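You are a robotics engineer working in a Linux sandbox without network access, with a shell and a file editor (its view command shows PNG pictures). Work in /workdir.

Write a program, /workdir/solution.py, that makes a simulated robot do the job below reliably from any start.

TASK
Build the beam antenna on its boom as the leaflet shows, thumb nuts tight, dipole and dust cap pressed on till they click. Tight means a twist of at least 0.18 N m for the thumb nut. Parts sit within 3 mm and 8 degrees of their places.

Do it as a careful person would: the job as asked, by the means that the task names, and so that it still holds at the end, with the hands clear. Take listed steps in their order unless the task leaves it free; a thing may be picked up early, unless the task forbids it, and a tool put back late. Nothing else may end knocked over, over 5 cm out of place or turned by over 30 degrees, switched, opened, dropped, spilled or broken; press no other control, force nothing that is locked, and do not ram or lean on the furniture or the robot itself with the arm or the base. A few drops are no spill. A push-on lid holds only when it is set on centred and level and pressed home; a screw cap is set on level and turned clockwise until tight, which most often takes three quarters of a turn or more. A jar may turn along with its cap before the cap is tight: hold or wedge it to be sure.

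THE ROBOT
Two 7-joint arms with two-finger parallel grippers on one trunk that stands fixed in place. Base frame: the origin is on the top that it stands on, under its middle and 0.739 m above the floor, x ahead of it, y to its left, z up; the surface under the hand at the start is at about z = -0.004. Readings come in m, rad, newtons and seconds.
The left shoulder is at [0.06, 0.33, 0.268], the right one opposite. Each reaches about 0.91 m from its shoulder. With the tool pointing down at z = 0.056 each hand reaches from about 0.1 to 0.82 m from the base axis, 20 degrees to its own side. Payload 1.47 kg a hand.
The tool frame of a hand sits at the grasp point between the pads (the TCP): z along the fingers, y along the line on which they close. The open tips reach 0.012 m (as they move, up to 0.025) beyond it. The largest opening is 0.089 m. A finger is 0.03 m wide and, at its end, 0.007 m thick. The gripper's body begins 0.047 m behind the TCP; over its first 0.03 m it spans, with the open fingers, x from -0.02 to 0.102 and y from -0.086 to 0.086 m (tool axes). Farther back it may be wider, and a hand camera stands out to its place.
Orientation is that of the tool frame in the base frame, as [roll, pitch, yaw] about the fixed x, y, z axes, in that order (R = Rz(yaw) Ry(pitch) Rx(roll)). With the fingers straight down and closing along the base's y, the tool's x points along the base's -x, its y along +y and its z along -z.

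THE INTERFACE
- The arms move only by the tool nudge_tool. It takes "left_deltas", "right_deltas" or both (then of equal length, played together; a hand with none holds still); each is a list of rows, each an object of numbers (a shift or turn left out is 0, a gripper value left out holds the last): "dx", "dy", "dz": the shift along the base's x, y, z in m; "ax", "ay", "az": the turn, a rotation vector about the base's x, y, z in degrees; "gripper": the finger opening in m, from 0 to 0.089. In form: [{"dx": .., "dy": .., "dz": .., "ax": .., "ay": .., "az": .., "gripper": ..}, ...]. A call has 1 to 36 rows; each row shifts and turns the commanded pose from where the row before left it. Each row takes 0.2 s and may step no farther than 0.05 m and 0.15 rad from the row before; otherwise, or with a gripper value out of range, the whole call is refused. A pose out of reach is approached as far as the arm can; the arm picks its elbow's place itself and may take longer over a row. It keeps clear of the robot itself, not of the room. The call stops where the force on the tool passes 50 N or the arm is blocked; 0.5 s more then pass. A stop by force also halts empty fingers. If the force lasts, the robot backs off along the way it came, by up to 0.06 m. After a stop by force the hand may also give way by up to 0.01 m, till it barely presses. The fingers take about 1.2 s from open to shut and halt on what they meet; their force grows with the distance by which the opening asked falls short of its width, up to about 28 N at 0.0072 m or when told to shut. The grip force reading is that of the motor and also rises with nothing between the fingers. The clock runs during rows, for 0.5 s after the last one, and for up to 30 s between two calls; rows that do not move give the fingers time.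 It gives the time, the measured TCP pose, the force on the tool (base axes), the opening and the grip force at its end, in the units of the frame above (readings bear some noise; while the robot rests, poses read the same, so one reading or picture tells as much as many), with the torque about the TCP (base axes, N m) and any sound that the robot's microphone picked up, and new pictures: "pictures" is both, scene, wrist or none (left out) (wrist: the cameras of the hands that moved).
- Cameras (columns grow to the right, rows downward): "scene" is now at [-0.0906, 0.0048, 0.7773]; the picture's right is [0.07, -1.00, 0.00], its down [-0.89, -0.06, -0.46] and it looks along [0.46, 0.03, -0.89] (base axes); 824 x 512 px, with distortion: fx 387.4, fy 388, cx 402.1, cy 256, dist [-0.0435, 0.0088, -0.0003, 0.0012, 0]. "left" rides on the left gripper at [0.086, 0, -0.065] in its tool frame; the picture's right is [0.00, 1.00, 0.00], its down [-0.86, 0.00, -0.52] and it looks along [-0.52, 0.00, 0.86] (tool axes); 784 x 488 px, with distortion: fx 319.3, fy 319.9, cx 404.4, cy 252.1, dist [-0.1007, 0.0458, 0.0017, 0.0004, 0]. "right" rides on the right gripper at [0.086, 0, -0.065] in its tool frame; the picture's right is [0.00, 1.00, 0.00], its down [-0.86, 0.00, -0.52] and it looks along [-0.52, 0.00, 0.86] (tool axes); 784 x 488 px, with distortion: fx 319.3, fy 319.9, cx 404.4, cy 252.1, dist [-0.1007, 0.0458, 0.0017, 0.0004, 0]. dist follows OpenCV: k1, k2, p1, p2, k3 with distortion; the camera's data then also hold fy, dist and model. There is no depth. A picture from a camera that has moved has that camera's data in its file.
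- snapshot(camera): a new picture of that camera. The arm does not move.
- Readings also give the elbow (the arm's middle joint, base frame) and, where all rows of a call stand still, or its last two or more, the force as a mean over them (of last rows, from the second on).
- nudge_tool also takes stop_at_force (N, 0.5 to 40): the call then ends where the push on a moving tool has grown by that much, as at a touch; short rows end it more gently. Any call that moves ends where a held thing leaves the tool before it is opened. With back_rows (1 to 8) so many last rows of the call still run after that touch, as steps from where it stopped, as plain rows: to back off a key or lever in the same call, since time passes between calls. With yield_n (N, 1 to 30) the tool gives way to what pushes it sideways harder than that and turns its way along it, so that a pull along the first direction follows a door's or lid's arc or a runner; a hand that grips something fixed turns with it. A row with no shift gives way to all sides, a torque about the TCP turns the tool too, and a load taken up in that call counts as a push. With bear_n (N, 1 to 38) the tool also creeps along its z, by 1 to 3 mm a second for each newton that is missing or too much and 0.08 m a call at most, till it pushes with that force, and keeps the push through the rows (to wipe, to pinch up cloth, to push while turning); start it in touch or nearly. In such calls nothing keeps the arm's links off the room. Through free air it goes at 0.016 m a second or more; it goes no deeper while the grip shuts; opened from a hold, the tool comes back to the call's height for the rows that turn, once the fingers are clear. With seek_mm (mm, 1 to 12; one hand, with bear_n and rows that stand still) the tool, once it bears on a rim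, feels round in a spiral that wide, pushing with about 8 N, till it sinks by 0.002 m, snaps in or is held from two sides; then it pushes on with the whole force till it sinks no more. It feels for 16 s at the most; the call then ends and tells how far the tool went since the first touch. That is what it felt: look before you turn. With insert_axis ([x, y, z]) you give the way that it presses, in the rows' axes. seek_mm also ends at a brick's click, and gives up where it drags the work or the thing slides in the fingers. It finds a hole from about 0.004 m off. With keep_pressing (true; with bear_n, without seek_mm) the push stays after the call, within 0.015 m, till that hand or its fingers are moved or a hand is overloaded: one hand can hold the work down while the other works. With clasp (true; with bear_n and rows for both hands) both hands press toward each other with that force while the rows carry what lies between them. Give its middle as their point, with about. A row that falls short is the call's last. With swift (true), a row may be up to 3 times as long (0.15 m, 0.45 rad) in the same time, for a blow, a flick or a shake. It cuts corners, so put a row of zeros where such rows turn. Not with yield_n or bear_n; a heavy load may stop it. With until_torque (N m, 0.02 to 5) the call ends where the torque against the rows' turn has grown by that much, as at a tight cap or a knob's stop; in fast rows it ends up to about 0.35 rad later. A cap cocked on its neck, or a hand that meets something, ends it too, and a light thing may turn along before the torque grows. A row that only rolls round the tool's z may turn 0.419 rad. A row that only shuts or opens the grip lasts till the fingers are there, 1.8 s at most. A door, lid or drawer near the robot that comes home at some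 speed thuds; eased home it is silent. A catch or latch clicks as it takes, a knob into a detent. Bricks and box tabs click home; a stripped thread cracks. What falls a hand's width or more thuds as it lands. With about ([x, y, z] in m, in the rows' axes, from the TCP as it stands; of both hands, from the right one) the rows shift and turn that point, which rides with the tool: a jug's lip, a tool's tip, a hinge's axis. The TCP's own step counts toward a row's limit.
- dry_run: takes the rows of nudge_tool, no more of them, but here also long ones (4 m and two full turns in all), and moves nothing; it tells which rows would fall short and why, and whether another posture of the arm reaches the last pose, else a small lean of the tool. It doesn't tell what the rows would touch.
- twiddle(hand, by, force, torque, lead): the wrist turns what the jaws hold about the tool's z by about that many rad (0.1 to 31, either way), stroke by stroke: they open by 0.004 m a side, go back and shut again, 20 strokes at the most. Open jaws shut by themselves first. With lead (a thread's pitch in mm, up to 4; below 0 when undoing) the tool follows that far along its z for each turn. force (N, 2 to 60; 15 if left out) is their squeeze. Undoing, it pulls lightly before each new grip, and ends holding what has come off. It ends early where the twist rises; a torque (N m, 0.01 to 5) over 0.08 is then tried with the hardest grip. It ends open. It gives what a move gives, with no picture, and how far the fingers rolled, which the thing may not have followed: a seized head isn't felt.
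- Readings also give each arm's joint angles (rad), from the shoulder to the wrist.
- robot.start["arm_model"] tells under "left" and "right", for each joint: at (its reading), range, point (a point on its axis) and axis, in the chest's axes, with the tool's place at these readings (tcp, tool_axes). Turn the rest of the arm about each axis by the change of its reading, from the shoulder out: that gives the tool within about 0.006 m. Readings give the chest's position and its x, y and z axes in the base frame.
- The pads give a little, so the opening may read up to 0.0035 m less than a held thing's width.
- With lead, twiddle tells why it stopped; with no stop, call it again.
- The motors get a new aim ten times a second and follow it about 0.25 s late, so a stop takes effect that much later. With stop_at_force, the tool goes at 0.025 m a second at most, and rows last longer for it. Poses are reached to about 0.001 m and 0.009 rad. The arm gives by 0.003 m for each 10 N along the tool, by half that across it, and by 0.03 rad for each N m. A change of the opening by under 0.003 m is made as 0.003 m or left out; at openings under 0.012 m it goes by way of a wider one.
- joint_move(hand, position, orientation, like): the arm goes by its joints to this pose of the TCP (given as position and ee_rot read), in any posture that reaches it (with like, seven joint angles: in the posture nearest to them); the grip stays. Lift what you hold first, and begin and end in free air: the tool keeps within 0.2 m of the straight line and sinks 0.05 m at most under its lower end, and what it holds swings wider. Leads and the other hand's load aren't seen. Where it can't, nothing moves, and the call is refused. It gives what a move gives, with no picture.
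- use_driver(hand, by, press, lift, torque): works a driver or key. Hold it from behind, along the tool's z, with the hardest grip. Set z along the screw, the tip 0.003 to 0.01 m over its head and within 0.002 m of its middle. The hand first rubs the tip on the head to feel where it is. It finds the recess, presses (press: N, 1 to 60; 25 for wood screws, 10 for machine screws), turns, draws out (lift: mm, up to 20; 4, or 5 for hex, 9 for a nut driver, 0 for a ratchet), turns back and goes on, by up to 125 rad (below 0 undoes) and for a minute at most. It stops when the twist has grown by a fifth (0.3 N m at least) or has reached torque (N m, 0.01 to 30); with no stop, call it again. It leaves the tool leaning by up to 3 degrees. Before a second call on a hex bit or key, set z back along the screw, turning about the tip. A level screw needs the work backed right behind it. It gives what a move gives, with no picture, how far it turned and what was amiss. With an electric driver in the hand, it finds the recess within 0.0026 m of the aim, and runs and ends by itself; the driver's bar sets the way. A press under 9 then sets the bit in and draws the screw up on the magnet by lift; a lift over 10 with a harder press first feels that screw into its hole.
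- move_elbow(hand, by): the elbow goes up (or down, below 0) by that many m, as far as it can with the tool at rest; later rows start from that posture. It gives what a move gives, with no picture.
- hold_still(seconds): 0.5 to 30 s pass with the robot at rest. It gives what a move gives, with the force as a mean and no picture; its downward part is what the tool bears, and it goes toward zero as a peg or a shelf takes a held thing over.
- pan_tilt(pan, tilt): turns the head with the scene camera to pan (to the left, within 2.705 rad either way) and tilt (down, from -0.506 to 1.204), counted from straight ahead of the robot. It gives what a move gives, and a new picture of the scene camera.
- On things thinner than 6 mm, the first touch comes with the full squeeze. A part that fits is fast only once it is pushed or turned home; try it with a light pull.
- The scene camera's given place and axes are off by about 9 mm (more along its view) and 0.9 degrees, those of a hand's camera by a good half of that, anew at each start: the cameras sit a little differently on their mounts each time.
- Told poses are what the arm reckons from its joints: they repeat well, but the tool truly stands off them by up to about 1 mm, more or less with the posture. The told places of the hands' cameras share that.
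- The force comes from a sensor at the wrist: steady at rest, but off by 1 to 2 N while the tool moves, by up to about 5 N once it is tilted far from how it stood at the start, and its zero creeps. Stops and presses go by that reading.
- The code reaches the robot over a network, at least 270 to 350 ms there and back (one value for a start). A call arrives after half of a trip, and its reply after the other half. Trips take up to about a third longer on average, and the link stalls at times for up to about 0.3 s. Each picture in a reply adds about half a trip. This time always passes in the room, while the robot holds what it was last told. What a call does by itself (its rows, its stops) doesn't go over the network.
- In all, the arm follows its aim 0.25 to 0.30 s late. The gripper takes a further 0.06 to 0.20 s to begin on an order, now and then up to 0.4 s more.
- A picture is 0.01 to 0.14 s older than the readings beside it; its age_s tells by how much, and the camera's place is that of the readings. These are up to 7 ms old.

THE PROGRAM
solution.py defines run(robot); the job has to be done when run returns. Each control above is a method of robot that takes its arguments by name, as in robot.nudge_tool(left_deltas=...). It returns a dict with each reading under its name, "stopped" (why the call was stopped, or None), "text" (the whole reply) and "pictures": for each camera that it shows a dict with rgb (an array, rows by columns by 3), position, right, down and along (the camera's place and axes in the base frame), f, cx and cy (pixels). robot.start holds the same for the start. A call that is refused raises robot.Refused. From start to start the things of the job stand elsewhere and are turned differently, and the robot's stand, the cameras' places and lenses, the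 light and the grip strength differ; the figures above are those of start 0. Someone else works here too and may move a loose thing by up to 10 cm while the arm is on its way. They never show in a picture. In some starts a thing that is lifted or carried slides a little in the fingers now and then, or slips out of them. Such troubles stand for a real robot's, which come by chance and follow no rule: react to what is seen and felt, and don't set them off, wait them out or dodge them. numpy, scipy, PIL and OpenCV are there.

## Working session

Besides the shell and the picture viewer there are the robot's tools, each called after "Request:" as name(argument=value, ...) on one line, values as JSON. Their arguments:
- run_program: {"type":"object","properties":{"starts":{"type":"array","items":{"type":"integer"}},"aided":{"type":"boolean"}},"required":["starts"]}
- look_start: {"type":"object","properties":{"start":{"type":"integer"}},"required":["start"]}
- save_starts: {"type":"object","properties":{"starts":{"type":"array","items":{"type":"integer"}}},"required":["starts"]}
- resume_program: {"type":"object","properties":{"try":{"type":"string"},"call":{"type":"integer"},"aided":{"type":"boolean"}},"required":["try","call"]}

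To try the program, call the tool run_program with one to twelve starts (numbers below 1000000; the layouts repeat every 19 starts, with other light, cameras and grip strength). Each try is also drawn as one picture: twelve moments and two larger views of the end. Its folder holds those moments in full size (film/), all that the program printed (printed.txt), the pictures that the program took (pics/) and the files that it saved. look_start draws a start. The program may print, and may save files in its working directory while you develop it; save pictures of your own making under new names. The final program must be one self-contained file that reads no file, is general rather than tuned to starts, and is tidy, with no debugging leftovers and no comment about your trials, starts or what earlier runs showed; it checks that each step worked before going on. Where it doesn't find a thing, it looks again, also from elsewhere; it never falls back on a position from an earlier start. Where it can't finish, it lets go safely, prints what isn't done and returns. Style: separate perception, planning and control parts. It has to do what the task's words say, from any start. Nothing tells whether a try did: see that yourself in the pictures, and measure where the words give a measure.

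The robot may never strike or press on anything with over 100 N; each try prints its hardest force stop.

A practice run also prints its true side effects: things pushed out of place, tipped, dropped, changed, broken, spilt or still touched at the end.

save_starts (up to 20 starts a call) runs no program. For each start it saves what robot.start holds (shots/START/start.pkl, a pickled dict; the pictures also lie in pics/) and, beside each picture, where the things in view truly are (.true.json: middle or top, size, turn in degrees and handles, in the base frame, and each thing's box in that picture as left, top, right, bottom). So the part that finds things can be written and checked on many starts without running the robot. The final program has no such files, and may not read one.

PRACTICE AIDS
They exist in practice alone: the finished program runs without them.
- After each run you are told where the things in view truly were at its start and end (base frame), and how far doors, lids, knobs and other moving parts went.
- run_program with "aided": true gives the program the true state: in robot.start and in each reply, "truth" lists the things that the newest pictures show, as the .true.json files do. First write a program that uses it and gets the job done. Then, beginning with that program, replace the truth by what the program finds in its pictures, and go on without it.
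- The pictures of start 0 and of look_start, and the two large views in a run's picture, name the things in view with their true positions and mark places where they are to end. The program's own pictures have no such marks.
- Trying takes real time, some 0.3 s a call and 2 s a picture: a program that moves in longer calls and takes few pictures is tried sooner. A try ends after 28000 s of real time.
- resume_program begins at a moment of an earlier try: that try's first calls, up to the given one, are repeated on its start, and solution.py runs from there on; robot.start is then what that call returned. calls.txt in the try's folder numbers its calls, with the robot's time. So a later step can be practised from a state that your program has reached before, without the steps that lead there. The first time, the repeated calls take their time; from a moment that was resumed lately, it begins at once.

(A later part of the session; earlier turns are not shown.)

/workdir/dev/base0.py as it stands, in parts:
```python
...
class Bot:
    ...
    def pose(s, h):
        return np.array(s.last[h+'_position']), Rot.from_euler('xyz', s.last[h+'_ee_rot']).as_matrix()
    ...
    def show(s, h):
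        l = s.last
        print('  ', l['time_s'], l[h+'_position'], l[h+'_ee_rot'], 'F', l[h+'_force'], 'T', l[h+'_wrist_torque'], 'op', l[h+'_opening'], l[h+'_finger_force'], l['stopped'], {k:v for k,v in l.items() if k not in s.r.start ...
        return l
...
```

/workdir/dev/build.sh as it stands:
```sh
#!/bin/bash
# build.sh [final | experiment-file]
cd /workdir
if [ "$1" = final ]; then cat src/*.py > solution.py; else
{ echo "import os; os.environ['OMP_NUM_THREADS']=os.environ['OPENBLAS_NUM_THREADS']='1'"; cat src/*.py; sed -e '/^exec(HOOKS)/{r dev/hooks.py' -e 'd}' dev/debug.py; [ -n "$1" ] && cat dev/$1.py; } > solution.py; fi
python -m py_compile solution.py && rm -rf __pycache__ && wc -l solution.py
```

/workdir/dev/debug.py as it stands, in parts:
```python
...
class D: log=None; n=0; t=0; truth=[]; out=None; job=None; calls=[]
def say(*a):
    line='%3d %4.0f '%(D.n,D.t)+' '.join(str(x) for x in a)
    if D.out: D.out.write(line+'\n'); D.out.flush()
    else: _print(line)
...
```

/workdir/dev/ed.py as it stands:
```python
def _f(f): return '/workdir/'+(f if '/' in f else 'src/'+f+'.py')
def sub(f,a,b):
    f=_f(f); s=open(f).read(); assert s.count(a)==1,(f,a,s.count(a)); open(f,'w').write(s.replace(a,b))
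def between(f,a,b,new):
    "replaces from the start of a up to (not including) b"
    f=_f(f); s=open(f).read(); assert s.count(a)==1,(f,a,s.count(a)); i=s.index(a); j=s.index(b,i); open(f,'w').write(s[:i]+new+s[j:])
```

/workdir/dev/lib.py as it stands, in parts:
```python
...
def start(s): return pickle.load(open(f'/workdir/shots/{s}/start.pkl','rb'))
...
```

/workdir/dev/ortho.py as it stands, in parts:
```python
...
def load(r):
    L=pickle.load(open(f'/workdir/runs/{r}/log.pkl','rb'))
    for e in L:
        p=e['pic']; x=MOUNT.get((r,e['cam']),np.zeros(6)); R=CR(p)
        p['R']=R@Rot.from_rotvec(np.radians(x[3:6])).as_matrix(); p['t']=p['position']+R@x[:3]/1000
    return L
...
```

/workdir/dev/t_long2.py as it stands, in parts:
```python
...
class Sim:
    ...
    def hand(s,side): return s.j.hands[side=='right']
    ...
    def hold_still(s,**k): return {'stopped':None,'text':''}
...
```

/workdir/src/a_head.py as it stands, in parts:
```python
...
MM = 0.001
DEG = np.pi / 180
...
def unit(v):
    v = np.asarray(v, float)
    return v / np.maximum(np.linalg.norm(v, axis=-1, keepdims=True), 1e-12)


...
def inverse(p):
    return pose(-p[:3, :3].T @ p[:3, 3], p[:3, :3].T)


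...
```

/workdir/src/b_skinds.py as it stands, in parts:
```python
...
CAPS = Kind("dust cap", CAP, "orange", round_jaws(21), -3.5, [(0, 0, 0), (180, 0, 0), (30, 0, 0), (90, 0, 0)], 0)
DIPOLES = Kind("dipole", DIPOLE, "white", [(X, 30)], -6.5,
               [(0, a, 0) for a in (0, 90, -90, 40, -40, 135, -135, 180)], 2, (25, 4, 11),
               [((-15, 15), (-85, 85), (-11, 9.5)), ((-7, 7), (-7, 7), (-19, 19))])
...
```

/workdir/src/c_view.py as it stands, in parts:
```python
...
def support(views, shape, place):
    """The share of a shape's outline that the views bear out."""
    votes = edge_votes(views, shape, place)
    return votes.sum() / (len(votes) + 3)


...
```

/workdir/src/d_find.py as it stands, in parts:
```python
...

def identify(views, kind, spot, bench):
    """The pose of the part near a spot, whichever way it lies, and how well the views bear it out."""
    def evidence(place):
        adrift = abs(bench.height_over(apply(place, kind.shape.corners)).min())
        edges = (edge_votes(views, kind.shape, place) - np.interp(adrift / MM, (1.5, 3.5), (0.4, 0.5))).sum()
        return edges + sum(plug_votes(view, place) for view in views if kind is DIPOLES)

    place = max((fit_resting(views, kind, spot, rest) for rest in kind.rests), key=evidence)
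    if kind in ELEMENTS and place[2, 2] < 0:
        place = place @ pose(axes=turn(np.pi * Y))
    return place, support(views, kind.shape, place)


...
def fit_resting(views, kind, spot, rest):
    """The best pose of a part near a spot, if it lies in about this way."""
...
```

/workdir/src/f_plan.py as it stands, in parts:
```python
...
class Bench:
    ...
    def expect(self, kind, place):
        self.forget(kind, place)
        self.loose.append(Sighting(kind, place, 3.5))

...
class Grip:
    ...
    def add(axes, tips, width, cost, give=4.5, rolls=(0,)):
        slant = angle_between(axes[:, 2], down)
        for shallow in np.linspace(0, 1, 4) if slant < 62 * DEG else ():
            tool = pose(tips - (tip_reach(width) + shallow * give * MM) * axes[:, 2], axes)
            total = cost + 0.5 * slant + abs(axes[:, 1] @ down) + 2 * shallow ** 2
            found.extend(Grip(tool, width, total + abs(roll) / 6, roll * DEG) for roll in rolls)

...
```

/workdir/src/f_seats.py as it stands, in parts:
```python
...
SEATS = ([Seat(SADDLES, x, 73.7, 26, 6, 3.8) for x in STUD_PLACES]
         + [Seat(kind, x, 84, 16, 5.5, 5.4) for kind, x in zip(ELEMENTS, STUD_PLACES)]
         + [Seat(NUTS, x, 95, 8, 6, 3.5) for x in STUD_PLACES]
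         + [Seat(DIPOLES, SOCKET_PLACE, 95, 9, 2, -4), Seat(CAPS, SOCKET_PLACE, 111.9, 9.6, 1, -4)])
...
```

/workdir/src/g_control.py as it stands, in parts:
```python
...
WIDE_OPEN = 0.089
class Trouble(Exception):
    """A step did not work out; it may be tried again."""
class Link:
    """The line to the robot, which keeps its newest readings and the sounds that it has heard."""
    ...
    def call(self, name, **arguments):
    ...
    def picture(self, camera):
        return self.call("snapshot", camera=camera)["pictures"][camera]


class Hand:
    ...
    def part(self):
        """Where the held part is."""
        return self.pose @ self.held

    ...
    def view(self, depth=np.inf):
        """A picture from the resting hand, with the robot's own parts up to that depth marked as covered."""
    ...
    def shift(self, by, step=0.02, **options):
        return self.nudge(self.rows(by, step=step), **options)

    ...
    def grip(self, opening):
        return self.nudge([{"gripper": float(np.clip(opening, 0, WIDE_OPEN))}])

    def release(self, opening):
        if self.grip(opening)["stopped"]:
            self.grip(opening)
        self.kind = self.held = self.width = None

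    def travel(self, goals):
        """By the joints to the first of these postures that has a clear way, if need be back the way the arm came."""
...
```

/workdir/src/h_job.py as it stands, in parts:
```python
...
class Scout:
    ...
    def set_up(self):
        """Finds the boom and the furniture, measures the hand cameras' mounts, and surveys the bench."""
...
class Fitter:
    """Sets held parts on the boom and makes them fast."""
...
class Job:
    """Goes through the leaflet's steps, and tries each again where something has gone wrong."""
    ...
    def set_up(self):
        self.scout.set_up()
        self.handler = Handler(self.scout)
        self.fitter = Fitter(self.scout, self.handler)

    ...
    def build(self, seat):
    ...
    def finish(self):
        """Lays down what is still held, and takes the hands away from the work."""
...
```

```bash
cd /workdir/dev && python - <<'EOF'
from ed import *
sub('d_find','''def identify(views, kind, spot, bench):''','''def leanings(view, spot):
    """Poses of a long part with one end raised that show along the same line in the view as the level spot."""
    ways = unit(spot[:3, 1] + np.linspace(-2, 2, 81)[:, None] * unit(view.eye - spot[:3, 3]))
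    for pitch in (14, -14, 28, -28, 42, -42):
        along = ways[abs(ways[:, 2] - np.sin(pitch * DEG)).argmin()]
        across = unit(np.cross(along, Z))
        yield pose(spot[:3, 3], np.c_[across, along, np.cross(across, along)])


def identify(views, kind, spot, bench):''')
sub('d_find','''    place = max((fit_resting(views, kind, spot, rest) for rest in kind.rests), key=evidence)
''','''    def best_from(spots):
        return max((fit_resting(views, kind, guess, rest) for guess in spots for rest in kind.rests), key=evidence)

    place = best_from([spot])
    if kind.long and support(views, kind.shape, place) < 0.65:
        place = max(place, best_from(leanings(views[-1], spot)), key=evidence)
''')
EOF
cat > x_235r.py <<'EOF'
def experiment(robot):
    st=dict(pickle.load(open('/workdir/shots/0/start.pkl','rb'))); st.update(robot.start); st.update(robot.hold_still(seconds=1))
    class F: start=st; Refused=robot.Refused
    j=Job(F); j.link.robot=robot
    st['pictures']={c:j.link.picture(c) for c in ('scene','left','right')}
    j=Job(F); j.link.robot=robot
    for h in j.hands: h.grip(WIDE_OPEN)
    j.link.readings['pictures']={'scene':j.link.picture('scene')}
    j.set_up(); j.scout.bench.built+=SEATS[:12]
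    j.scout.bench.loose=[s for s in j.scout.bench.loose if s.kind in (DIPOLES,CAPS)]
    for s in SEATS[12:]: j.build(s)
    j.finish()
EOF
cat x_make.py; cat x_tumble.py; ./build.sh x_235r
```

```text
def forced(job,kind,rng):
    global grips, makeshift_grips
    g0,m0=grips,makeshift_grips; want=rng.choice([0,24,36,48,48,60,60]); out=rng.choice([0.04,0.06,0.08]); roll=rng.choice([0,0,12])
    def some(k,d):
        G=m0(k,d)
        for g in G:
            lean=np.arcsin(abs(g.square[1,2]))/DEG; r=angle_between(g.square[:3,1],g.tool[:3,1])/DEG
            g.cost=abs(lean-want)/4+abs(abs(g.tool[1,3]+0.02*g.tool[1,2])-out)*40+abs(r-roll)/6; g.tag=(round(lean),round(r),round((g.tool[1,3]+0.02*g.tool[1,2])/MM),g.width)
        return G
    grips=lambda k,d:[]; makeshift_grips=some
    t0=Handler._take
    def tk(self,hand,kind,place,views,grip,*a): say('FORCED',kind.name,grip.tag,'up %.1f'%place[2,2]); return t0(self,hand,kind,place,views,grip,*a)
    Handler._take=tk
    try: hand=job.handler.fetch(kind)
    finally: grips,makeshift_grips,Handler._take=g0,m0,t0
    job.handler.put_down(hand); say('LAID',show(job.scout.bench.loose[-1].place))
def under(job,kind,rng):
    hand=job.handler.fetch(kind)
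    while hand.holds_by_end() or hand.holds_from_below(): hand=job.handler.pass_on(hand)
    b=job.scout.bench; low=-kind.shape.corners[:,2].min()
    for _ in range(300):
        x=rng.choice([rng.uniform(-.095,-.05),rng.uniform(.045,.09),rng.uniform(.135,.18),rng.uniform(-.18,-.14)]); side=rng.choice([-1,1]); y=side*rng.uniform(.035,.055)
        p=hand.boom@pose([x,y,(0.015 if abs(x)<.1 else 0)+low+0.003],turn((rng.normal()*0.2+rng.choice([0,np.pi]))*Z)); t=p@inverse(hand.held)
        pl=hand.planner(hand.width+0.01); R=pl.ranked([t],[0],3*MM)
        pts=apply(p,kind.shape.samples)
        if not R or box_distance(b.obstacles(),pts).min()<0.002: continue
        w=pl.way_out(R[0][2],pts,exits(pts,p[:3,1],b))
        if not w or pl.backed_off(R[0][2],0.05*Z,2*MM) is None: continue
        q=hand.arm.solve(shifted(t,sum(w)),R[0][2])[0][0]
        hand.travel([q]); hand.shift(-w[2],5*MM,stop_at_force=5); hand.shift(-w[1],5*MM,stop_at_force=5); hand.shift(-w[0],3*MM,stop_at_force=3)
        hand.release(hand.width+0.01); hand.shift(0.05*Z); b.expect(kind,p); say('UNDER',kind.name,show(inverse(hand.boom)@p)); return
    job.handler.put_down(hand)
def regain(job,kind):
    for attempt in range(8):
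        for h in job.hands: h.setbacks=attempt
        try:
            hand=job._holder() or job.handler.fetch(kind); m=hand.makeshift
            while not m and (hand.holds_by_end() or hand.holds_from_below()): hand=job.handler.pass_on(hand)
            job.handler.put_down(hand); say('REGAINED',kind.name,'makeshift' if m else ''); return
        except Trouble as e: say('PRINT',e); job._recover()
def experiment(robot):
    job=Job(robot); job.set_up(); rng=np.random.default_rng(int(abs(job.scout.bench.boom[0,3])*1e6))
    for kind in [ELEMENTS[0],DIPOLES,ELEMENTS[2]]:
        regain(job,kind)
        for step in (forced,forced,under):
            for h in job.hands: h.setbacks=0
            try: step(job,kind,rng)
            except Trouble as e: say('PRINT FAILED',step.__name__,e); job._recover()
            if step is under or job._holder(): regain(job,kind)
    job.finish()

def tumble(job,kind,rng):
    global grips
    g0=grips
    if not kind.long: grips=lambda k,d:[Grip(g.tool,g.width,g.cost+abs(angle_between(g.tool[:3,2],-Z)/DEG-45)/4) for g in g0(k,d)]
    try: hand=job.handler.fetch(kind)
    finally: grips=g0
    spots=free_spots(job.scout.bench,0.07); home=hand.arm.shoulder*[1,0.9,0]+0.32*X
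    spots=spots[np.argsort(length(spots-home))[:4]]; T=[];C=[];P=[]
    for spot,a,tilt,h in itertools.product(spots,range(0,360,30),(55,-55) if kind.long else (150,135,120,-150,-135,-120,90,-90),(0.04,0.06,0.09)):
        p=pose(spot+h*Z,turn(a*DEG*Z)@turn(tilt*DEG*(Y if kind.long else hand.held[1,:3]))); t=p@inverse(hand.held)
        if t[2,2]<0.3: T.append(t); P.append(p); C.append(30*h+(150-abs(tilt))/15)
    _,i,q=hand.planner(hand.width+0.02).ranked(T,C,0.008)[0]
    hand.travel([q]); hand.release(hand.width+0.02); say('TUMBLED',kind.name,show(P[i])); hand.shift(0.05*Z-0.02*T[i][:3,2]); job.link.call('hold_still',seconds=1)
    job.scout.bench.expect(kind,pose([*P[i][:2,3],job.scout.bench.level+0.01]))
def experiment(robot):
    job=Job(robot); job.set_up(); rng=np.random.default_rng(0)
    for i in (12,13,0,4,8,1,5,9):
        if D.t>1400: break
        seat=SEATS[i]
        try:
            if i!=12:
                try: tumble(job,seat.kind,rng)
                except (Trouble,IndexError) as e: say('tumble failed',e); job._recover()
            job.fitter.screw_down=lambda h,s:None; job._sits=lambda h,s,k:Job._sits(job,h,s,0.01 if s.kind is NUTS else k)
            job.build(seat)
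        except Trouble as e:
            say('FAILED',e); job.finish()
    job.finish()
_c=Link.call
def _lim(self,*a,**k):
    if D.t>1700: raise RuntimeError('time')
    return _c(self,*a,**k)
Link.call=_lim
2703 solution.py
```

Request:
resume_program(try="050_start235", call=692, aided=true)

```text
start 235: the program ran to its end; ended at 1749 s after 1 calls; force stops 0; side effects: none; picture: runs/052_start235/film.png
truly, at the start (base frame, m): element saddle middle [0.112, -0.059, 0.008], turned -101.0 degrees; red element middle [0.481, 0.357, 0.02], turned -117.0 degrees; element saddle middle [0.41, -0.419, 0.016], turned -163.0 degrees; gold element middle [0.515, 0.425, 0.02], turned -117.0 degrees; element saddle middle [0.258, -0.508, 0.008], turned 138.0 degrees; green element middle [0.464, 0.323, 0.02], turned -117.0 degrees; element saddle middle [0.451, -0.08, 0.008], turned 161.0 degrees; blue element middle [0.498, 0.391, 0.02], turned -117.0 degrees; thumb nut middle [0.061, -0.217, 0.005], turned -20.0 degrees; thumb nut middle [0.426, -0.175, 0.005], turned -57.0 degrees; thumb nut middle [0.425, -0.49, 0.005], turned 62.0 degrees; thumb nut middle [0.266, -0.241, 0.013], turned -119.0 degrees; loop dipole middle [0.444, 0.282, 0.028], turned -117.0 degrees; dust cap middle [0.11, -0.262, 0.005], turned -126.0 degrees; antenna boom middle [0.351, 0.008, 0.046], turned -97.0 degrees; antenna leaflet middle [0.603, -0.022, 0.13], turned -97.0 degrees
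truly, at the end (base frame, m): element saddle middle [0.372, 0.17, 0.071], turned -97.0 degrees; red element middle [0.372, 0.17, 0.082], turned -96.0 degrees; element saddle middle [0.341, -0.069, 0.071], turned -97.0 degrees; gold element middle [0.353, 0.016, 0.082], turned -96.0 degrees; element saddle middle [0.331, -0.153, 0.071], turned -97.0 degrees; green element middle [0.342, -0.069, 0.082], turned 82.0 degrees; element saddle middle [0.353, 0.016, 0.071], turned -97.0 degrees; blue element middle [0.33, -0.153, 0.082], turned -97.0 degrees; thumb nut middle [0.372, 0.169, 0.093], turned 23.0 degrees; thumb nut middle [0.352, 0.015, 0.093], turned -48.0 degrees; thumb nut middle [0.33, -0.153, 0.093], turned 58.0 degrees; thumb nut middle [0.341, -0.069, 0.093], turned -79.0 degrees; loop dipole middle [0.447, 0.1, 0.035], turned 71.0 degrees; dust cap middle [0.11, -0.262, 0.005], turned -126.0 degrees; antenna boom middle [0.351, 0.008, 0.046], turned -97.0 degrees; element rest middle [0.477, 0.349, 0.008], turned -117.0 degrees
```

```bash
cd /workdir && tail -8 runs/052_start235/trace.txt; sed -n 1,60p src/g_control.py
```

```text
    self.hands = left, right = Hand(self.link, "left"), Hand(self.link, "right")
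                               ~~~~^^^^^^^^^^^^^^^^^^^
  File "solution.py", line 1602, in __init__
    self.told_camera = inverse(self.pose) @ View(link.readings["pictures"][side]).told
                                                 ~~~~~~~~~~~~~~~~~~~~~~~~~^^^^^^
KeyError: 'left'

  0    0 END cpu 0


# ======================================================================
# Control
# ======================================================================

WIDE_OPEN = 0.089


class Trouble(Exception):
    """A step did not work out; it may be tried again."""


class Link:
    """The line to the robot, which keeps its newest readings and the sounds that it has heard."""

    def __init__(self, robot):
        self.robot, self.readings, self.sounds = robot, dict(robot.start), ""

    def call(self, name, **arguments):
        try:
            reply = getattr(self.robot, name)(**arguments)
        except self.robot.Refused as refusal:
            raise Trouble(f"{name} was refused: {refusal}") from refusal
        self.readings.update(reply)
        self.sounds += str(reply.get("heard", ""))
        return reply

    def picture(self, camera):
        return self.call("snapshot", camera=camera)["pictures"][camera]


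class Hand:
    """One arm with its gripper and camera."""

    def __init__(self, link, side):
        self.link, self.side = link, side
        self.arm = Arm(link.readings["arm_model"][side], np.array(link.readings["chest position"]))
        self.told_camera = inverse(self.pose) @ View(link.readings["pictures"][side]).told
        self.mount = np.eye(4)
        self.other = self.bench = self.boom = None
        self.kind = self.held = self.width = None
        self.makeshift = False
        self.setbacks = 0
        self.trail = []

    def read(self, name):
        return np.array(self.link.readings[f"{self.side}_{name}"], float)

    @property
    def pose(self):
        return pose(self.read("position"), Rotation.from_euler("xyz", self.read("ee_rot")).as_matrix())

    @property
    def posture(self):
        return self.read("joint angles")

    @property
    def opening(self):
        return float(self.read("opening"))
```

```bash
cd /workdir/dev && cat > x_235r.py <<'EOF'
def experiment(robot):
    st=dict(pickle.load(open('/workdir/shots/0/start.pkl','rb'))); st.update(robot.start); st.update(robot.hold_still(seconds=1))
    k=Link(robot); st['pictures']={c:k.picture(c) for c in ('scene','left','right')}
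    class F: start=st; Refused=robot.Refused
    j=Job(F); j.link.robot=robot
    for h in j.hands: h.grip(WIDE_OPEN)
    j.link.readings['pictures']={'scene':j.link.picture('scene')}
    j.set_up(); j.scout.bench.built+=SEATS[:12]
    j.scout.bench.loose=[s for s in j.scout.bench.loose if s.kind in (DIPOLES,CAPS)]
    for s in SEATS[12:]: j.build(s)
    j.finish()
EOF
./build.sh x_235r
```

```text
2702 solution.py
```

Request:
resume_program(try="050_start235", call=692, aided=true)

```text
start 235: the program ran to its end; ended at 2313 s after 298 calls; force stops 0; side effects: none; picture: runs/053_start235/film.png
truly, at the start (base frame, m): element saddle middle [0.112, -0.059, 0.008], turned -101.0 degrees; red element middle [0.481, 0.357, 0.02], turned -117.0 degrees; element saddle middle [0.41, -0.419, 0.016], turned -163.0 degrees; gold element middle [0.515, 0.425, 0.02], turned -117.0 degrees; element saddle middle [0.258, -0.508, 0.008], turned 138.0 degrees; green element middle [0.464, 0.323, 0.02], turned -117.0 degrees; element saddle middle [0.451, -0.08, 0.008], turned 161.0 degrees; blue element middle [0.498, 0.391, 0.02], turned -117.0 degrees; thumb nut middle [0.061, -0.217, 0.005], turned -20.0 degrees; thumb nut middle [0.426, -0.175, 0.005], turned -57.0 degrees; thumb nut middle [0.425, -0.49, 0.005], turned 62.0 degrees; thumb nut middle [0.266, -0.241, 0.013], turned -119.0 degrees; loop dipole middle [0.444, 0.282, 0.028], turned -117.0 degrees; dust cap middle [0.11, -0.262, 0.005], turned -126.0 degrees; antenna boom middle [0.351, 0.008, 0.046], turned -97.0 degrees; antenna leaflet middle [0.603, -0.022, 0.13], turned -97.0 degrees
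truly, at the end (base frame, m): element saddle middle [0.372, 0.17, 0.071], turned -97.0 degrees; red element middle [0.372, 0.17, 0.082], turned -96.0 degrees; element saddle middle [0.341, -0.069, 0.071], turned -97.0 degrees; gold element middle [0.353, 0.016, 0.082], turned -96.0 degrees; element saddle middle [0.331, -0.153, 0.071], turned -98.0 degrees; green element middle [0.342, -0.069, 0.082], turned 82.0 degrees; element saddle middle [0.353, 0.016, 0.071], turned -97.0 degrees; blue element middle [0.33, -0.153, 0.082], turned -97.0 degrees; thumb nut middle [0.373, 0.169, 0.093], turned 23.0 degrees; thumb nut middle [0.352, 0.015, 0.093], turned -48.0 degrees; thumb nut middle [0.33, -0.153, 0.093], turned 58.0 degrees; thumb nut middle [0.341, -0.069, 0.093], turned -79.0 degrees; loop dipole middle [0.363, 0.095, 0.092], turned 83.0 degrees; dust cap middle [0.363, 0.095, 0.109], turned -112.0 degrees; steward radio middle [0.254, -0.715, 0.076], turned -95.0 degrees; steward radio middle [0.145, -0.701, 0.076], turned -99.0 degrees
```

```bash
cd /workdir && cp dev/final_050.txt solution.py; cut -c1-170 runs/053_start235/trace.txt | head -90
```

```text
 21 1778 calibrate [-0.3 3.6 4.3 | 0.0 0.3 0.3] [351.7 7.6 -2.4 | 0.0 0.0 -97.5] 0.6256
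 24 1786 calibrate [-0.2 3.6 4.4 | 0.0 0.3 0.4] [351.7 7.6 -2.4 | 0.0 0.0 -97.6] 0.6376
 27 1795 calibrate [-0.2 3.6 4.3 | 0.0 0.3 0.4] [351.7 7.6 -2.4 | 0.0 0.0 -97.6] 0.6352
 30 1806 calibrate [-0.3 3.6 4.4 | 0.0 0.4 0.3] [351.7 7.5 -2.4 | 0.0 0.0 -97.5] 0.6409
 58 1863 calibrate [1.4 3.7 0.4 | -0.5 -0.3 0.1] [351.7 7.0 -2.7 | -0.0 0.0 -97.6] 0.586
 61 1871 calibrate [1.3 3.6 0.4 | -0.5 -0.3 0.1] [351.7 7.1 -2.6 | -0.0 0.0 -97.5] 0.5946
 64 1880 calibrate [1.2 3.6 0.4 | -0.5 -0.2 0.0] [351.7 7.1 -2.6 | -0.0 0.0 -97.5] 0.5992
 67 1891 calibrate [1.3 3.6 0.4 | -0.5 -0.2 -0.0] [351.7 7.0 -2.6 | -0.0 0.0 -97.5] 0.5981
 70 1903 calibrate [1.3 3.6 0.4 | -0.5 -0.2 -0.0] [351.7 7.0 -2.5 | -0.0 0.0 -97.5] 0.606
 82 1939 ## build dipole 106 mm from the red end
 89 1952 identify dipole [447.0 100.7 35.3 | -154.5 7.6 70.9] 0.80 err [0.  0.7 0.3] yaw 71.0 tilt 154
 89 1952 take left grip(w30 lean180 c5.4) slant 27 spare 16
103 1995 inspect [-0.  -0.  -0.1] sup 0.43 open 30.0 err [0.2 0.7 0.2] yaw 71.0 tilt 154
103 1995 ## pass_on  left
107 2005 inspect [ 0.  -0.6 -0.1] sup 0.40 open 30.0 err [0.3 0.4 1.4] yaw 90.0 tilt 134
107 2005 take right grip(w4 lean90 c6.2) slant 45 spare 20
122 2031 inspect [0. 0. 0.] sup 0.30 open 4.8 err [-0.7  0.4 -0.4] yaw 90.0 tilt 135
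122 2031 ## pass_on  right
125 2039 inspect [0. 0. 0.] sup 0.24 open 4.8 err [ 1.4  0.3 -1. ] yaw 91.0 tilt 45
125 2039 take left grip(w30 lean0 c0.6) slant 45 spare 20
139 2063 inspect [ 0.  -0.3  0.3] sup 0.62 open 30.0 err [0.5 0.5 1.1] yaw 91.0 tilt 45
146 2073 inspect [-0.1  0.  -0. ] sup 0.59 open 30.0 err [ 0.8 -0.9  1.5] yaw 82.0 tilt 1
153 2084 hole: part [0.2 0.1 3.4] seen [ 0.1 -0.3 -0. ] cam [-0.  1. -0.] F [ 0.2 -0.5  0.1]
166 2103    > nudge_tool {} z111.8 F [-5.5, 5.7, 31.0] heard: snap
182 2125 on_seat 0.5 err [ 0.2 -0.2  1. ] yaw 83.0 tilt 0
182 2125 ## build dust cap 106 mm from the red end
191 2142 identify dust cap [110.3 -262.3 5.2 | -0.0 0.0 160.7] 0.93 err [ 0.3 -0.3  0.2] yaw -126.0 tilt 0
191 2142 take right grip(w21 lean60 c4.3) slant 60 spare 16
204 2166 inspect SLID [-0.5  1.6  9.5] sup 0.76 open 20.8 err [-0.8 -0.8 -1.1] yaw -126.0 tilt 0
204 2166 ## put_down  right
208 2178    > nudge_tool {'stop_at_force': 3} z28.1 F [-0.1, -0.2, 1.7] stopped in row 11 (right hand): the force on the tool changed by as much as was asked; the command
218 2192 identify dust cap [201.8 -42.9 5.6 | 0.0 -0.0 175.8] 0.91 err [-0.2 -0.9  0.6] yaw -68.0 tilt 0
218 2192 take right grip(w21 lean0 c0.4) slant 0 spare 16
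230 2211 inspect [0. 0. 0.] sup 0.88 open 20.4 err [ 0.1 -0.6  0.3] yaw -68.0 tilt 0
235 2218 inspect [-0.  0.  0.] sup 0.80 open 20.4 err [ 0.5 -0.5 -0.3] yaw -115.0 tilt 0
242 2228 hole: part [-0.1 -0.1  3.4] seen [-0.6  0.3 -0. ] cam [ 0.5  0.9 -0. ] F [-0.1 -0.2  0.1]
265 2263 ## press_home  right dust cap 106 mm fr
282 2288    > nudge_tool {} z141.0 F [-2.6, -6.3, 23.8] heard: snap
295 2306 on_seat -0.1 err [ 0.2 -0.8  0.3] yaw -112.0 tilt 0
297 2313 END cpu 114
```

```bash
cd /workdir/dev && cat > x_rain.py <<'EOF'
def experiment(robot):
    job=Job(robot); job.set_up(); rng=np.random.default_rng(int(abs(job.scout.bench.boom[0,3])*1e6))
    p0=Fitter._present; todo={}
    def present(self,hand,seat,stances):
        if todo.get(seat,0)>0:
            todo[seat]-=1
            came=hand.pose[:3,3]; hand.travel(stances)
            way=unit((came-hand.pose[:3,3])*[1,1,0]+0.1*np.r_[rng.normal(size=2),0])*rng.uniform(0.005,0.07 if seat.kind.long else 0.03)
            hand.shift(0.02*Z); hand.shift(way,stop_at_force=5)
            say('DROP',seat.kind.name,show(inverse(hand.boom)@hand.part))
            self.link.call('nudge_tool',**{hand.side+'_deltas':[{'gripper':min(0.089,hand.width+0.012)}]})
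            self.link.call('hold_still',seconds=1)
            self.scout.bench.expect(hand.kind,pose([*hand.part[:2,3],self.scout.bench.level+0.01])); hand.release(hand.width+8*MM)
            raise Trouble('dropped')
        return p0(self,hand,seat,stances)
    Fitter._present=present
    for i,s in enumerate(SEATS): todo[s]=2 if i==12 else 1 if 4<=i<8 or i==13 else int(rng.random()<0.5)
    dead=set()
    for i,seat in enumerate(SEATS):
        if (i<12 and i%4 in dead) or (i==13 and 12 in dead): continue
        D.limit=D.t+1100
        try: job.build(seat)
        except (Trouble,TimeoutError) as e:
            D.limit=1e9; say('FAILED',seat.name,e); dead.add(i%4 if i<12 else i); job.finish()
    D.limit=1e9; job.finish()
D.limit=1e9
_c=Link.call
def _lim(self,*a,**k):
    if D.t>D.limit: raise TimeoutError('time')
    return _c(self,*a,**k)
Link.call=_lim
EOF
./build.sh x_rain; cat tr.sh odd.sh
```

```text
2722 solution.py
#!/bin/bash
case $1 in *_start*) g=$1;; *) g="$1*";; esac
for f in /workdir/runs/$g/trace.txt; do echo "== ${f:14:-10}"; grep -v -e '^  File' -e '^     *[a-z~^]' -e '^$' -e Traceback $f | sed -e 's/ mm from the red end//' -e 's/; trying again//' -e 's/: the force on the tool changed.*/ TOUCH/' -e 's/; the commanded pose.*//' -e "s/nudge_tool//" -e 's/  */ /g' | awk -v a=${2:-0} -v b=${3:-99999} '$1+0>=a && $1+0<=b || $1 !~ /^[0-9]+$/' | cut -c1-${W:-230}; done
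#!/bin/bash
# notable lines only, repeats within one build folded
W=${W:-150} /workdir/dev/tr.sh $1 $2 $3 | awk '/^==/{print; m=0; delete n; b=""; next} /## build/{delete n; b=$0; next} / miss /{m++; next} /hole:/{if(m>2)print "   misses",m; m=0} /TUMBLED|FAILED|failed|PRINT|SLID|EMPTY|REFUSED|BOOM|## [^b]|END|Error/ || (/ > / && !/twiddle|heard: snap$|force.: 3. /) || (/identify/ && /tilt ([2-9][0-9]|1[0-9][0-9])$/) {k=$0; gsub(/[-0-9. ]/,"",k); if (n[k]++<'${N:-2}') {if(b)print b; b=""; print}}' 
```

Request:
run_program(starts=[247,248,249,250], aided=true)

```text
start 247: the program ran to its end; ended at 5561 s after 2771 calls; force stops 0; side effects: none; picture: runs/054_start247/film.png
truly, at the start (base frame, m): element saddle middle [0.216, 0.057, 0.002], turned 132.0 degrees; red element middle [0.308, 0.356, 0.014], turned -75.0 degrees; element saddle middle [0.383, -0.179, 0.004], turned 66.0 degrees; gold element middle [0.289, 0.429, 0.014], turned -75.0 degrees; element saddle middle [0.246, -0.425, 0.002], turned -128.0 degrees; green element middle [0.318, 0.319, 0.014], turned -75.0 degrees; element saddle middle [0.226, -0.348, 0.002], turned -26.0 degrees; blue element middle [0.298, 0.393, 0.014], turned -75.0 degrees; thumb nut middle [0.133, -0.145, -0.001], turned 118.0 degrees; thumb nut middle [0.17, -0.26, -0.001], turned 101.0 degrees; thumb nut middle [0.576, -0.236, -0.001], turned 118.0 degrees; thumb nut middle [0.511, -0.2, -0.001], turned 178.0 degrees; loop dipole middle [0.329, 0.274, 0.022], turned -75.0 degrees; dust cap middle [0.334, -0.464, -0.001], turned -11.0 degrees; antenna leaflet middle [0.563, 0.069, 0.124], turned -83.0 degrees; element rest middle [0.31, 0.347, 0.002], turned -75.0 degrees
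truly, at the end (base frame, m): element saddle middle [0.06, -0.038, 0.004], turned -154.0 degrees; red element middle [0.29, 0.18, 0.075], turned -82.0 degrees; element saddle middle [0.324, -0.057, 0.065], turned 98.0 degrees; gold element middle [0.313, 0.027, 0.075], turned -83.0 degrees; element saddle middle [0.312, 0.027, 0.065], turned 97.0 degrees; green element middle [0.323, -0.057, 0.075], turned -81.0 degrees; element saddle middle [0.29, 0.181, 0.065], turned -82.0 degrees; blue element middle [0.298, 0.393, 0.014], turned -75.0 degrees; thumb nut middle [0.29, 0.18, 0.086], turned 7.0 degrees; thumb nut middle [0.313, -0.033, 0.069], turned -172.0 degrees; thumb nut middle [0.324, -0.057, 0.086], turned -84.0 degrees; thumb nut middle [0.312, 0.027, 0.086], turned 163.0 degrees; loop dipole middle [0.301, 0.106, 0.086], turned -82.0 degrees; dust cap middle [0.309, 0.08, 0.069], turned 94.0 degrees; repeater antenna middle [0.326, 0.559, 0.038], turned -82.0 degrees; squelch knob middle [0.266, 0.611, 0.019], turned -82.0 degrees

start 248: the program ran to its end; ended at 4769 s after 2435 calls; force stops 0; side effects: beam nut0 on the floor; picture: runs/054_start248/film.png
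truly, at the start (base frame, m): element saddle middle [0.28, -0.227, 0.013], turned -28.0 degrees; red element middle [0.374, 0.375, 0.021], turned -91.0 degrees; element saddle middle [0.63, -0.357, 0.009], turned 110.0 degrees; gold element middle [0.375, 0.451, 0.021], turned -91.0 degrees; element saddle middle [0.485, -0.023, 0.009], turned -92.0 degrees; green element middle [0.373, 0.337, 0.021], turned -91.0 degrees; element saddle middle [0.463, -0.467, 0.009], turned 30.0 degrees; blue element middle [0.375, 0.413, 0.021], turned -91.0 degrees; thumb nut middle [0.319, -0.276, 0.014], turned -176.0 degrees; thumb nut middle [0.33, -0.336, 0.014], turned -116.0 degrees; thumb nut middle [0.201, -0.379, 0.006], turned 117.0 degrees; thumb nut middle [0.504, -0.309, 0.007], turned -12.0 degrees; loop dipole middle [0.324, 0.276, 0.02], turned -126.0 degrees; dust cap middle [0.461, -0.365, 0.014], turned 28.0 degrees; antenna leaflet middle [0.618, 0.041, 0.131], turned -87.0 degrees; antenna boom middle [0.365, 0.017, 0.047], turned -88.0 degrees
truly, at the end (base frame, m): element saddle middle [0.361, 0.178, 0.072], turned 90.0 degrees; red element middle [0.361, 0.178, 0.083], turned -90.0 degrees; element saddle middle [0.363, -0.146, 0.072], turned -90.0 degrees; gold element middle [0.362, 0.023, 0.083], turned -91.0 degrees; element saddle middle [0.362, 0.023, 0.072], turned -91.0 degrees; green element middle [0.362, -0.062, 0.083], turned -90.0 degrees; element saddle middle [0.362, -0.062, 0.072], turned 90.0 degrees; blue element middle [0.362, -0.146, 0.083], turned 90.0 degrees; thumb nut middle [0.362, 0.023, 0.094], turned -137.0 degrees; thumb nut middle [0.361, 0.178, 0.094], turned 105.0 degrees; thumb nut middle [0.362, -0.062, 0.094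], turned -29.0 degrees; loop dipole middle [0.362, 0.103, 0.093], turned 90.0 degrees; dust cap middle [0.362, 0.103, 0.11], turned -141.0 degrees; plan key middle [0.276, 0.546, 0.03], turned -88.0 degrees; steward radio middle [0.278, -0.717, 0.077], turned -90.0 degrees; white link plug middle [0.273, 0.606, 0.022], turned -88.0 degrees

start 249: the program ran to its end; ended at 4790 s after 2320 calls; force stops 0; side effects: none; picture: runs/054_start249/film.png
truly, at the start (base frame, m): element saddle middle [0.558, -0.153, 0.009], turned 28.0 degrees; red element middle [0.447, 0.546, 0.02], turned -83.0 degrees; element saddle middle [0.388, 0.082, 0.009], turned 93.0 degrees; gold element middle [0.438, 0.622, 0.02], turned -83.0 degrees; element saddle middle [0.235, -0.053, 0.017], turned -34.0 degrees; green element middle [0.452, 0.509, 0.02], turned -83.0 degrees; element saddle middle [0.473, -0.098, 0.009], turned -20.0 degrees; blue element middle [0.443, 0.584, 0.02], turned -83.0 degrees; thumb nut middle [0.15, 0.092, 0.005], turned -91.0 degrees; thumb nut middle [0.219, -0.243, 0.007], turned -161.0 degrees; thumb nut middle [0.339, -0.097, 0.013], turned 68.0 degrees; thumb nut middle [0.069, -0.207, 0.005], turned -2.0 degrees; loop dipole middle [0.457, 0.463, 0.028], turned -83.0 degrees; dust cap middle [0.129, -0.072, 0.005], turned -124.0 degrees; antenna leaflet middle [0.537, 0.184, 0.131], turned -94.0 degrees; element rest middle [0.448, 0.537, 0.008], turned -83.0 degrees
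truly, at the end (base frame, m): element saddle middle [0.287, 0.026, 0.072], turned 87.0 degrees; red element middle [0.312, 0.349, 0.082], turned 86.0 degrees; element saddle middle [0.3, 0.196, 0.072], turned 87.0 degrees; gold element middle [0.301, 0.196, 0.082], turned -94.0 degrees; element saddle middle [0.312, 0.35, 0.072], turned 86.0 degrees; green element middle [0.294, 0.111, 0.082], turned -94.0 degrees; element saddle middle [0.293, 0.111, 0.072], turned 86.0 degrees; blue element middle [0.286, 0.026, 0.082], turned 89.0 degrees; thumb nut middle [0.3, 0.195, 0.093], turned 162.0 degrees; thumb nut middle [0.312, 0.35, 0.099], turned 61.0 degrees; thumb nut middle [0.293, 0.111, 0.093], turned 72.0 degrees; thumb nut middle [0.067, 0.011, 0.011], turned -73.0 degrees; loop dipole middle [0.324, 0.28, 0.101], turned -95.0 degrees; dust cap middle [0.129, -0.072, 0.005], turned -124.0 degrees; steward radio middle [0.24, -0.539, 0.076], turned -92.0 degrees; steward radio middle [0.13, -0.531, 0.076], turned -96.0 degrees

start 250: the program ran to its end; ended at 3757 s after 1788 calls; force stops 0; side effects: none; picture: runs/054_start250/film.png
truly, at the start (base frame, m): element saddle middle [0.398, -0.296, 0.013], turned 21.0 degrees; red element middle [0.23, 0.397, 0.016], turned -60.0 degrees; element saddle middle [0.304, -0.18, 0.013], turned 142.0 degrees; gold element middle [0.192, 0.463, 0.016], turned -60.0 degrees; element saddle middle [0.375, -0.4, 0.005], turned -33.0 degrees; green element middle [0.248, 0.364, 0.016], turned -60.0 degrees; element saddle middle [0.39, -0.023, 0.005], turned -163.0 degrees; blue element middle [0.211, 0.43, 0.016], turned -60.0 degrees; thumb nut middle [0.475, -0.212, 0.001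], turned -26.0 degrees; thumb nut middle [0.4, -0.174, 0.009], turned 72.0 degrees; thumb nut middle [0.356, -0.218, 0.009], turned 176.0 degrees; thumb nut middle [0.265, -0.435, 0.001], turned -94.0 degrees; loop dipole middle [0.375, 0.383, 0.01], turned 32.0 degrees; dust cap middle [0.333, -0.264, 0.01], turned -49.0 degrees; antenna leaflet middle [0.527, 0.075, 0.127], turned -89.0 degrees; element rest middle [0.234, 0.389, 0.004], turned -60.0 degrees
truly, at the end (base frame, m): element saddle middle [0.281, 0.219, 0.068], turned 93.0 degrees; red element middle [0.28, 0.219, 0.078], turned 93.0 degrees; element saddle middle [0.295, -0.019, 0.068], turned -88.0 degrees; gold element middle [0.29, 0.066, 0.078], turned 93.0 degrees; element saddle middle [0.3, -0.104, 0.068], turned 94.0 degrees; green element middle [0.295, -0.019, 0.078], turned 92.0 degrees; element saddle middle [0.29, 0.066, 0.068], turned -86.0 degrees; blue element middle [0.3, -0.104, 0.078], turned 93.0 degrees; thumb nut middle [0.3, -0.104, 0.089], turned -140.0 degrees; thumb nut middle [0.295, -0.02, 0.089], turned 70.0 degrees; thumb nut middle [0.281, 0.22, 0.089], turned -110.0 degrees; thumb nut middle [0.29, 0.065, 0.089], turned -58.0 degrees; loop dipole middle [0.285, 0.145, 0.089], turned -87.0 degrees; dust cap middle [0.285, 0.145, 0.106], turned -156.0 degrees; steward radio middle [0.22, -0.678, 0.073], turned -89.0 degrees; steward radio middle [0.331, -0.671, 0.073], turned -85.0 degrees
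```

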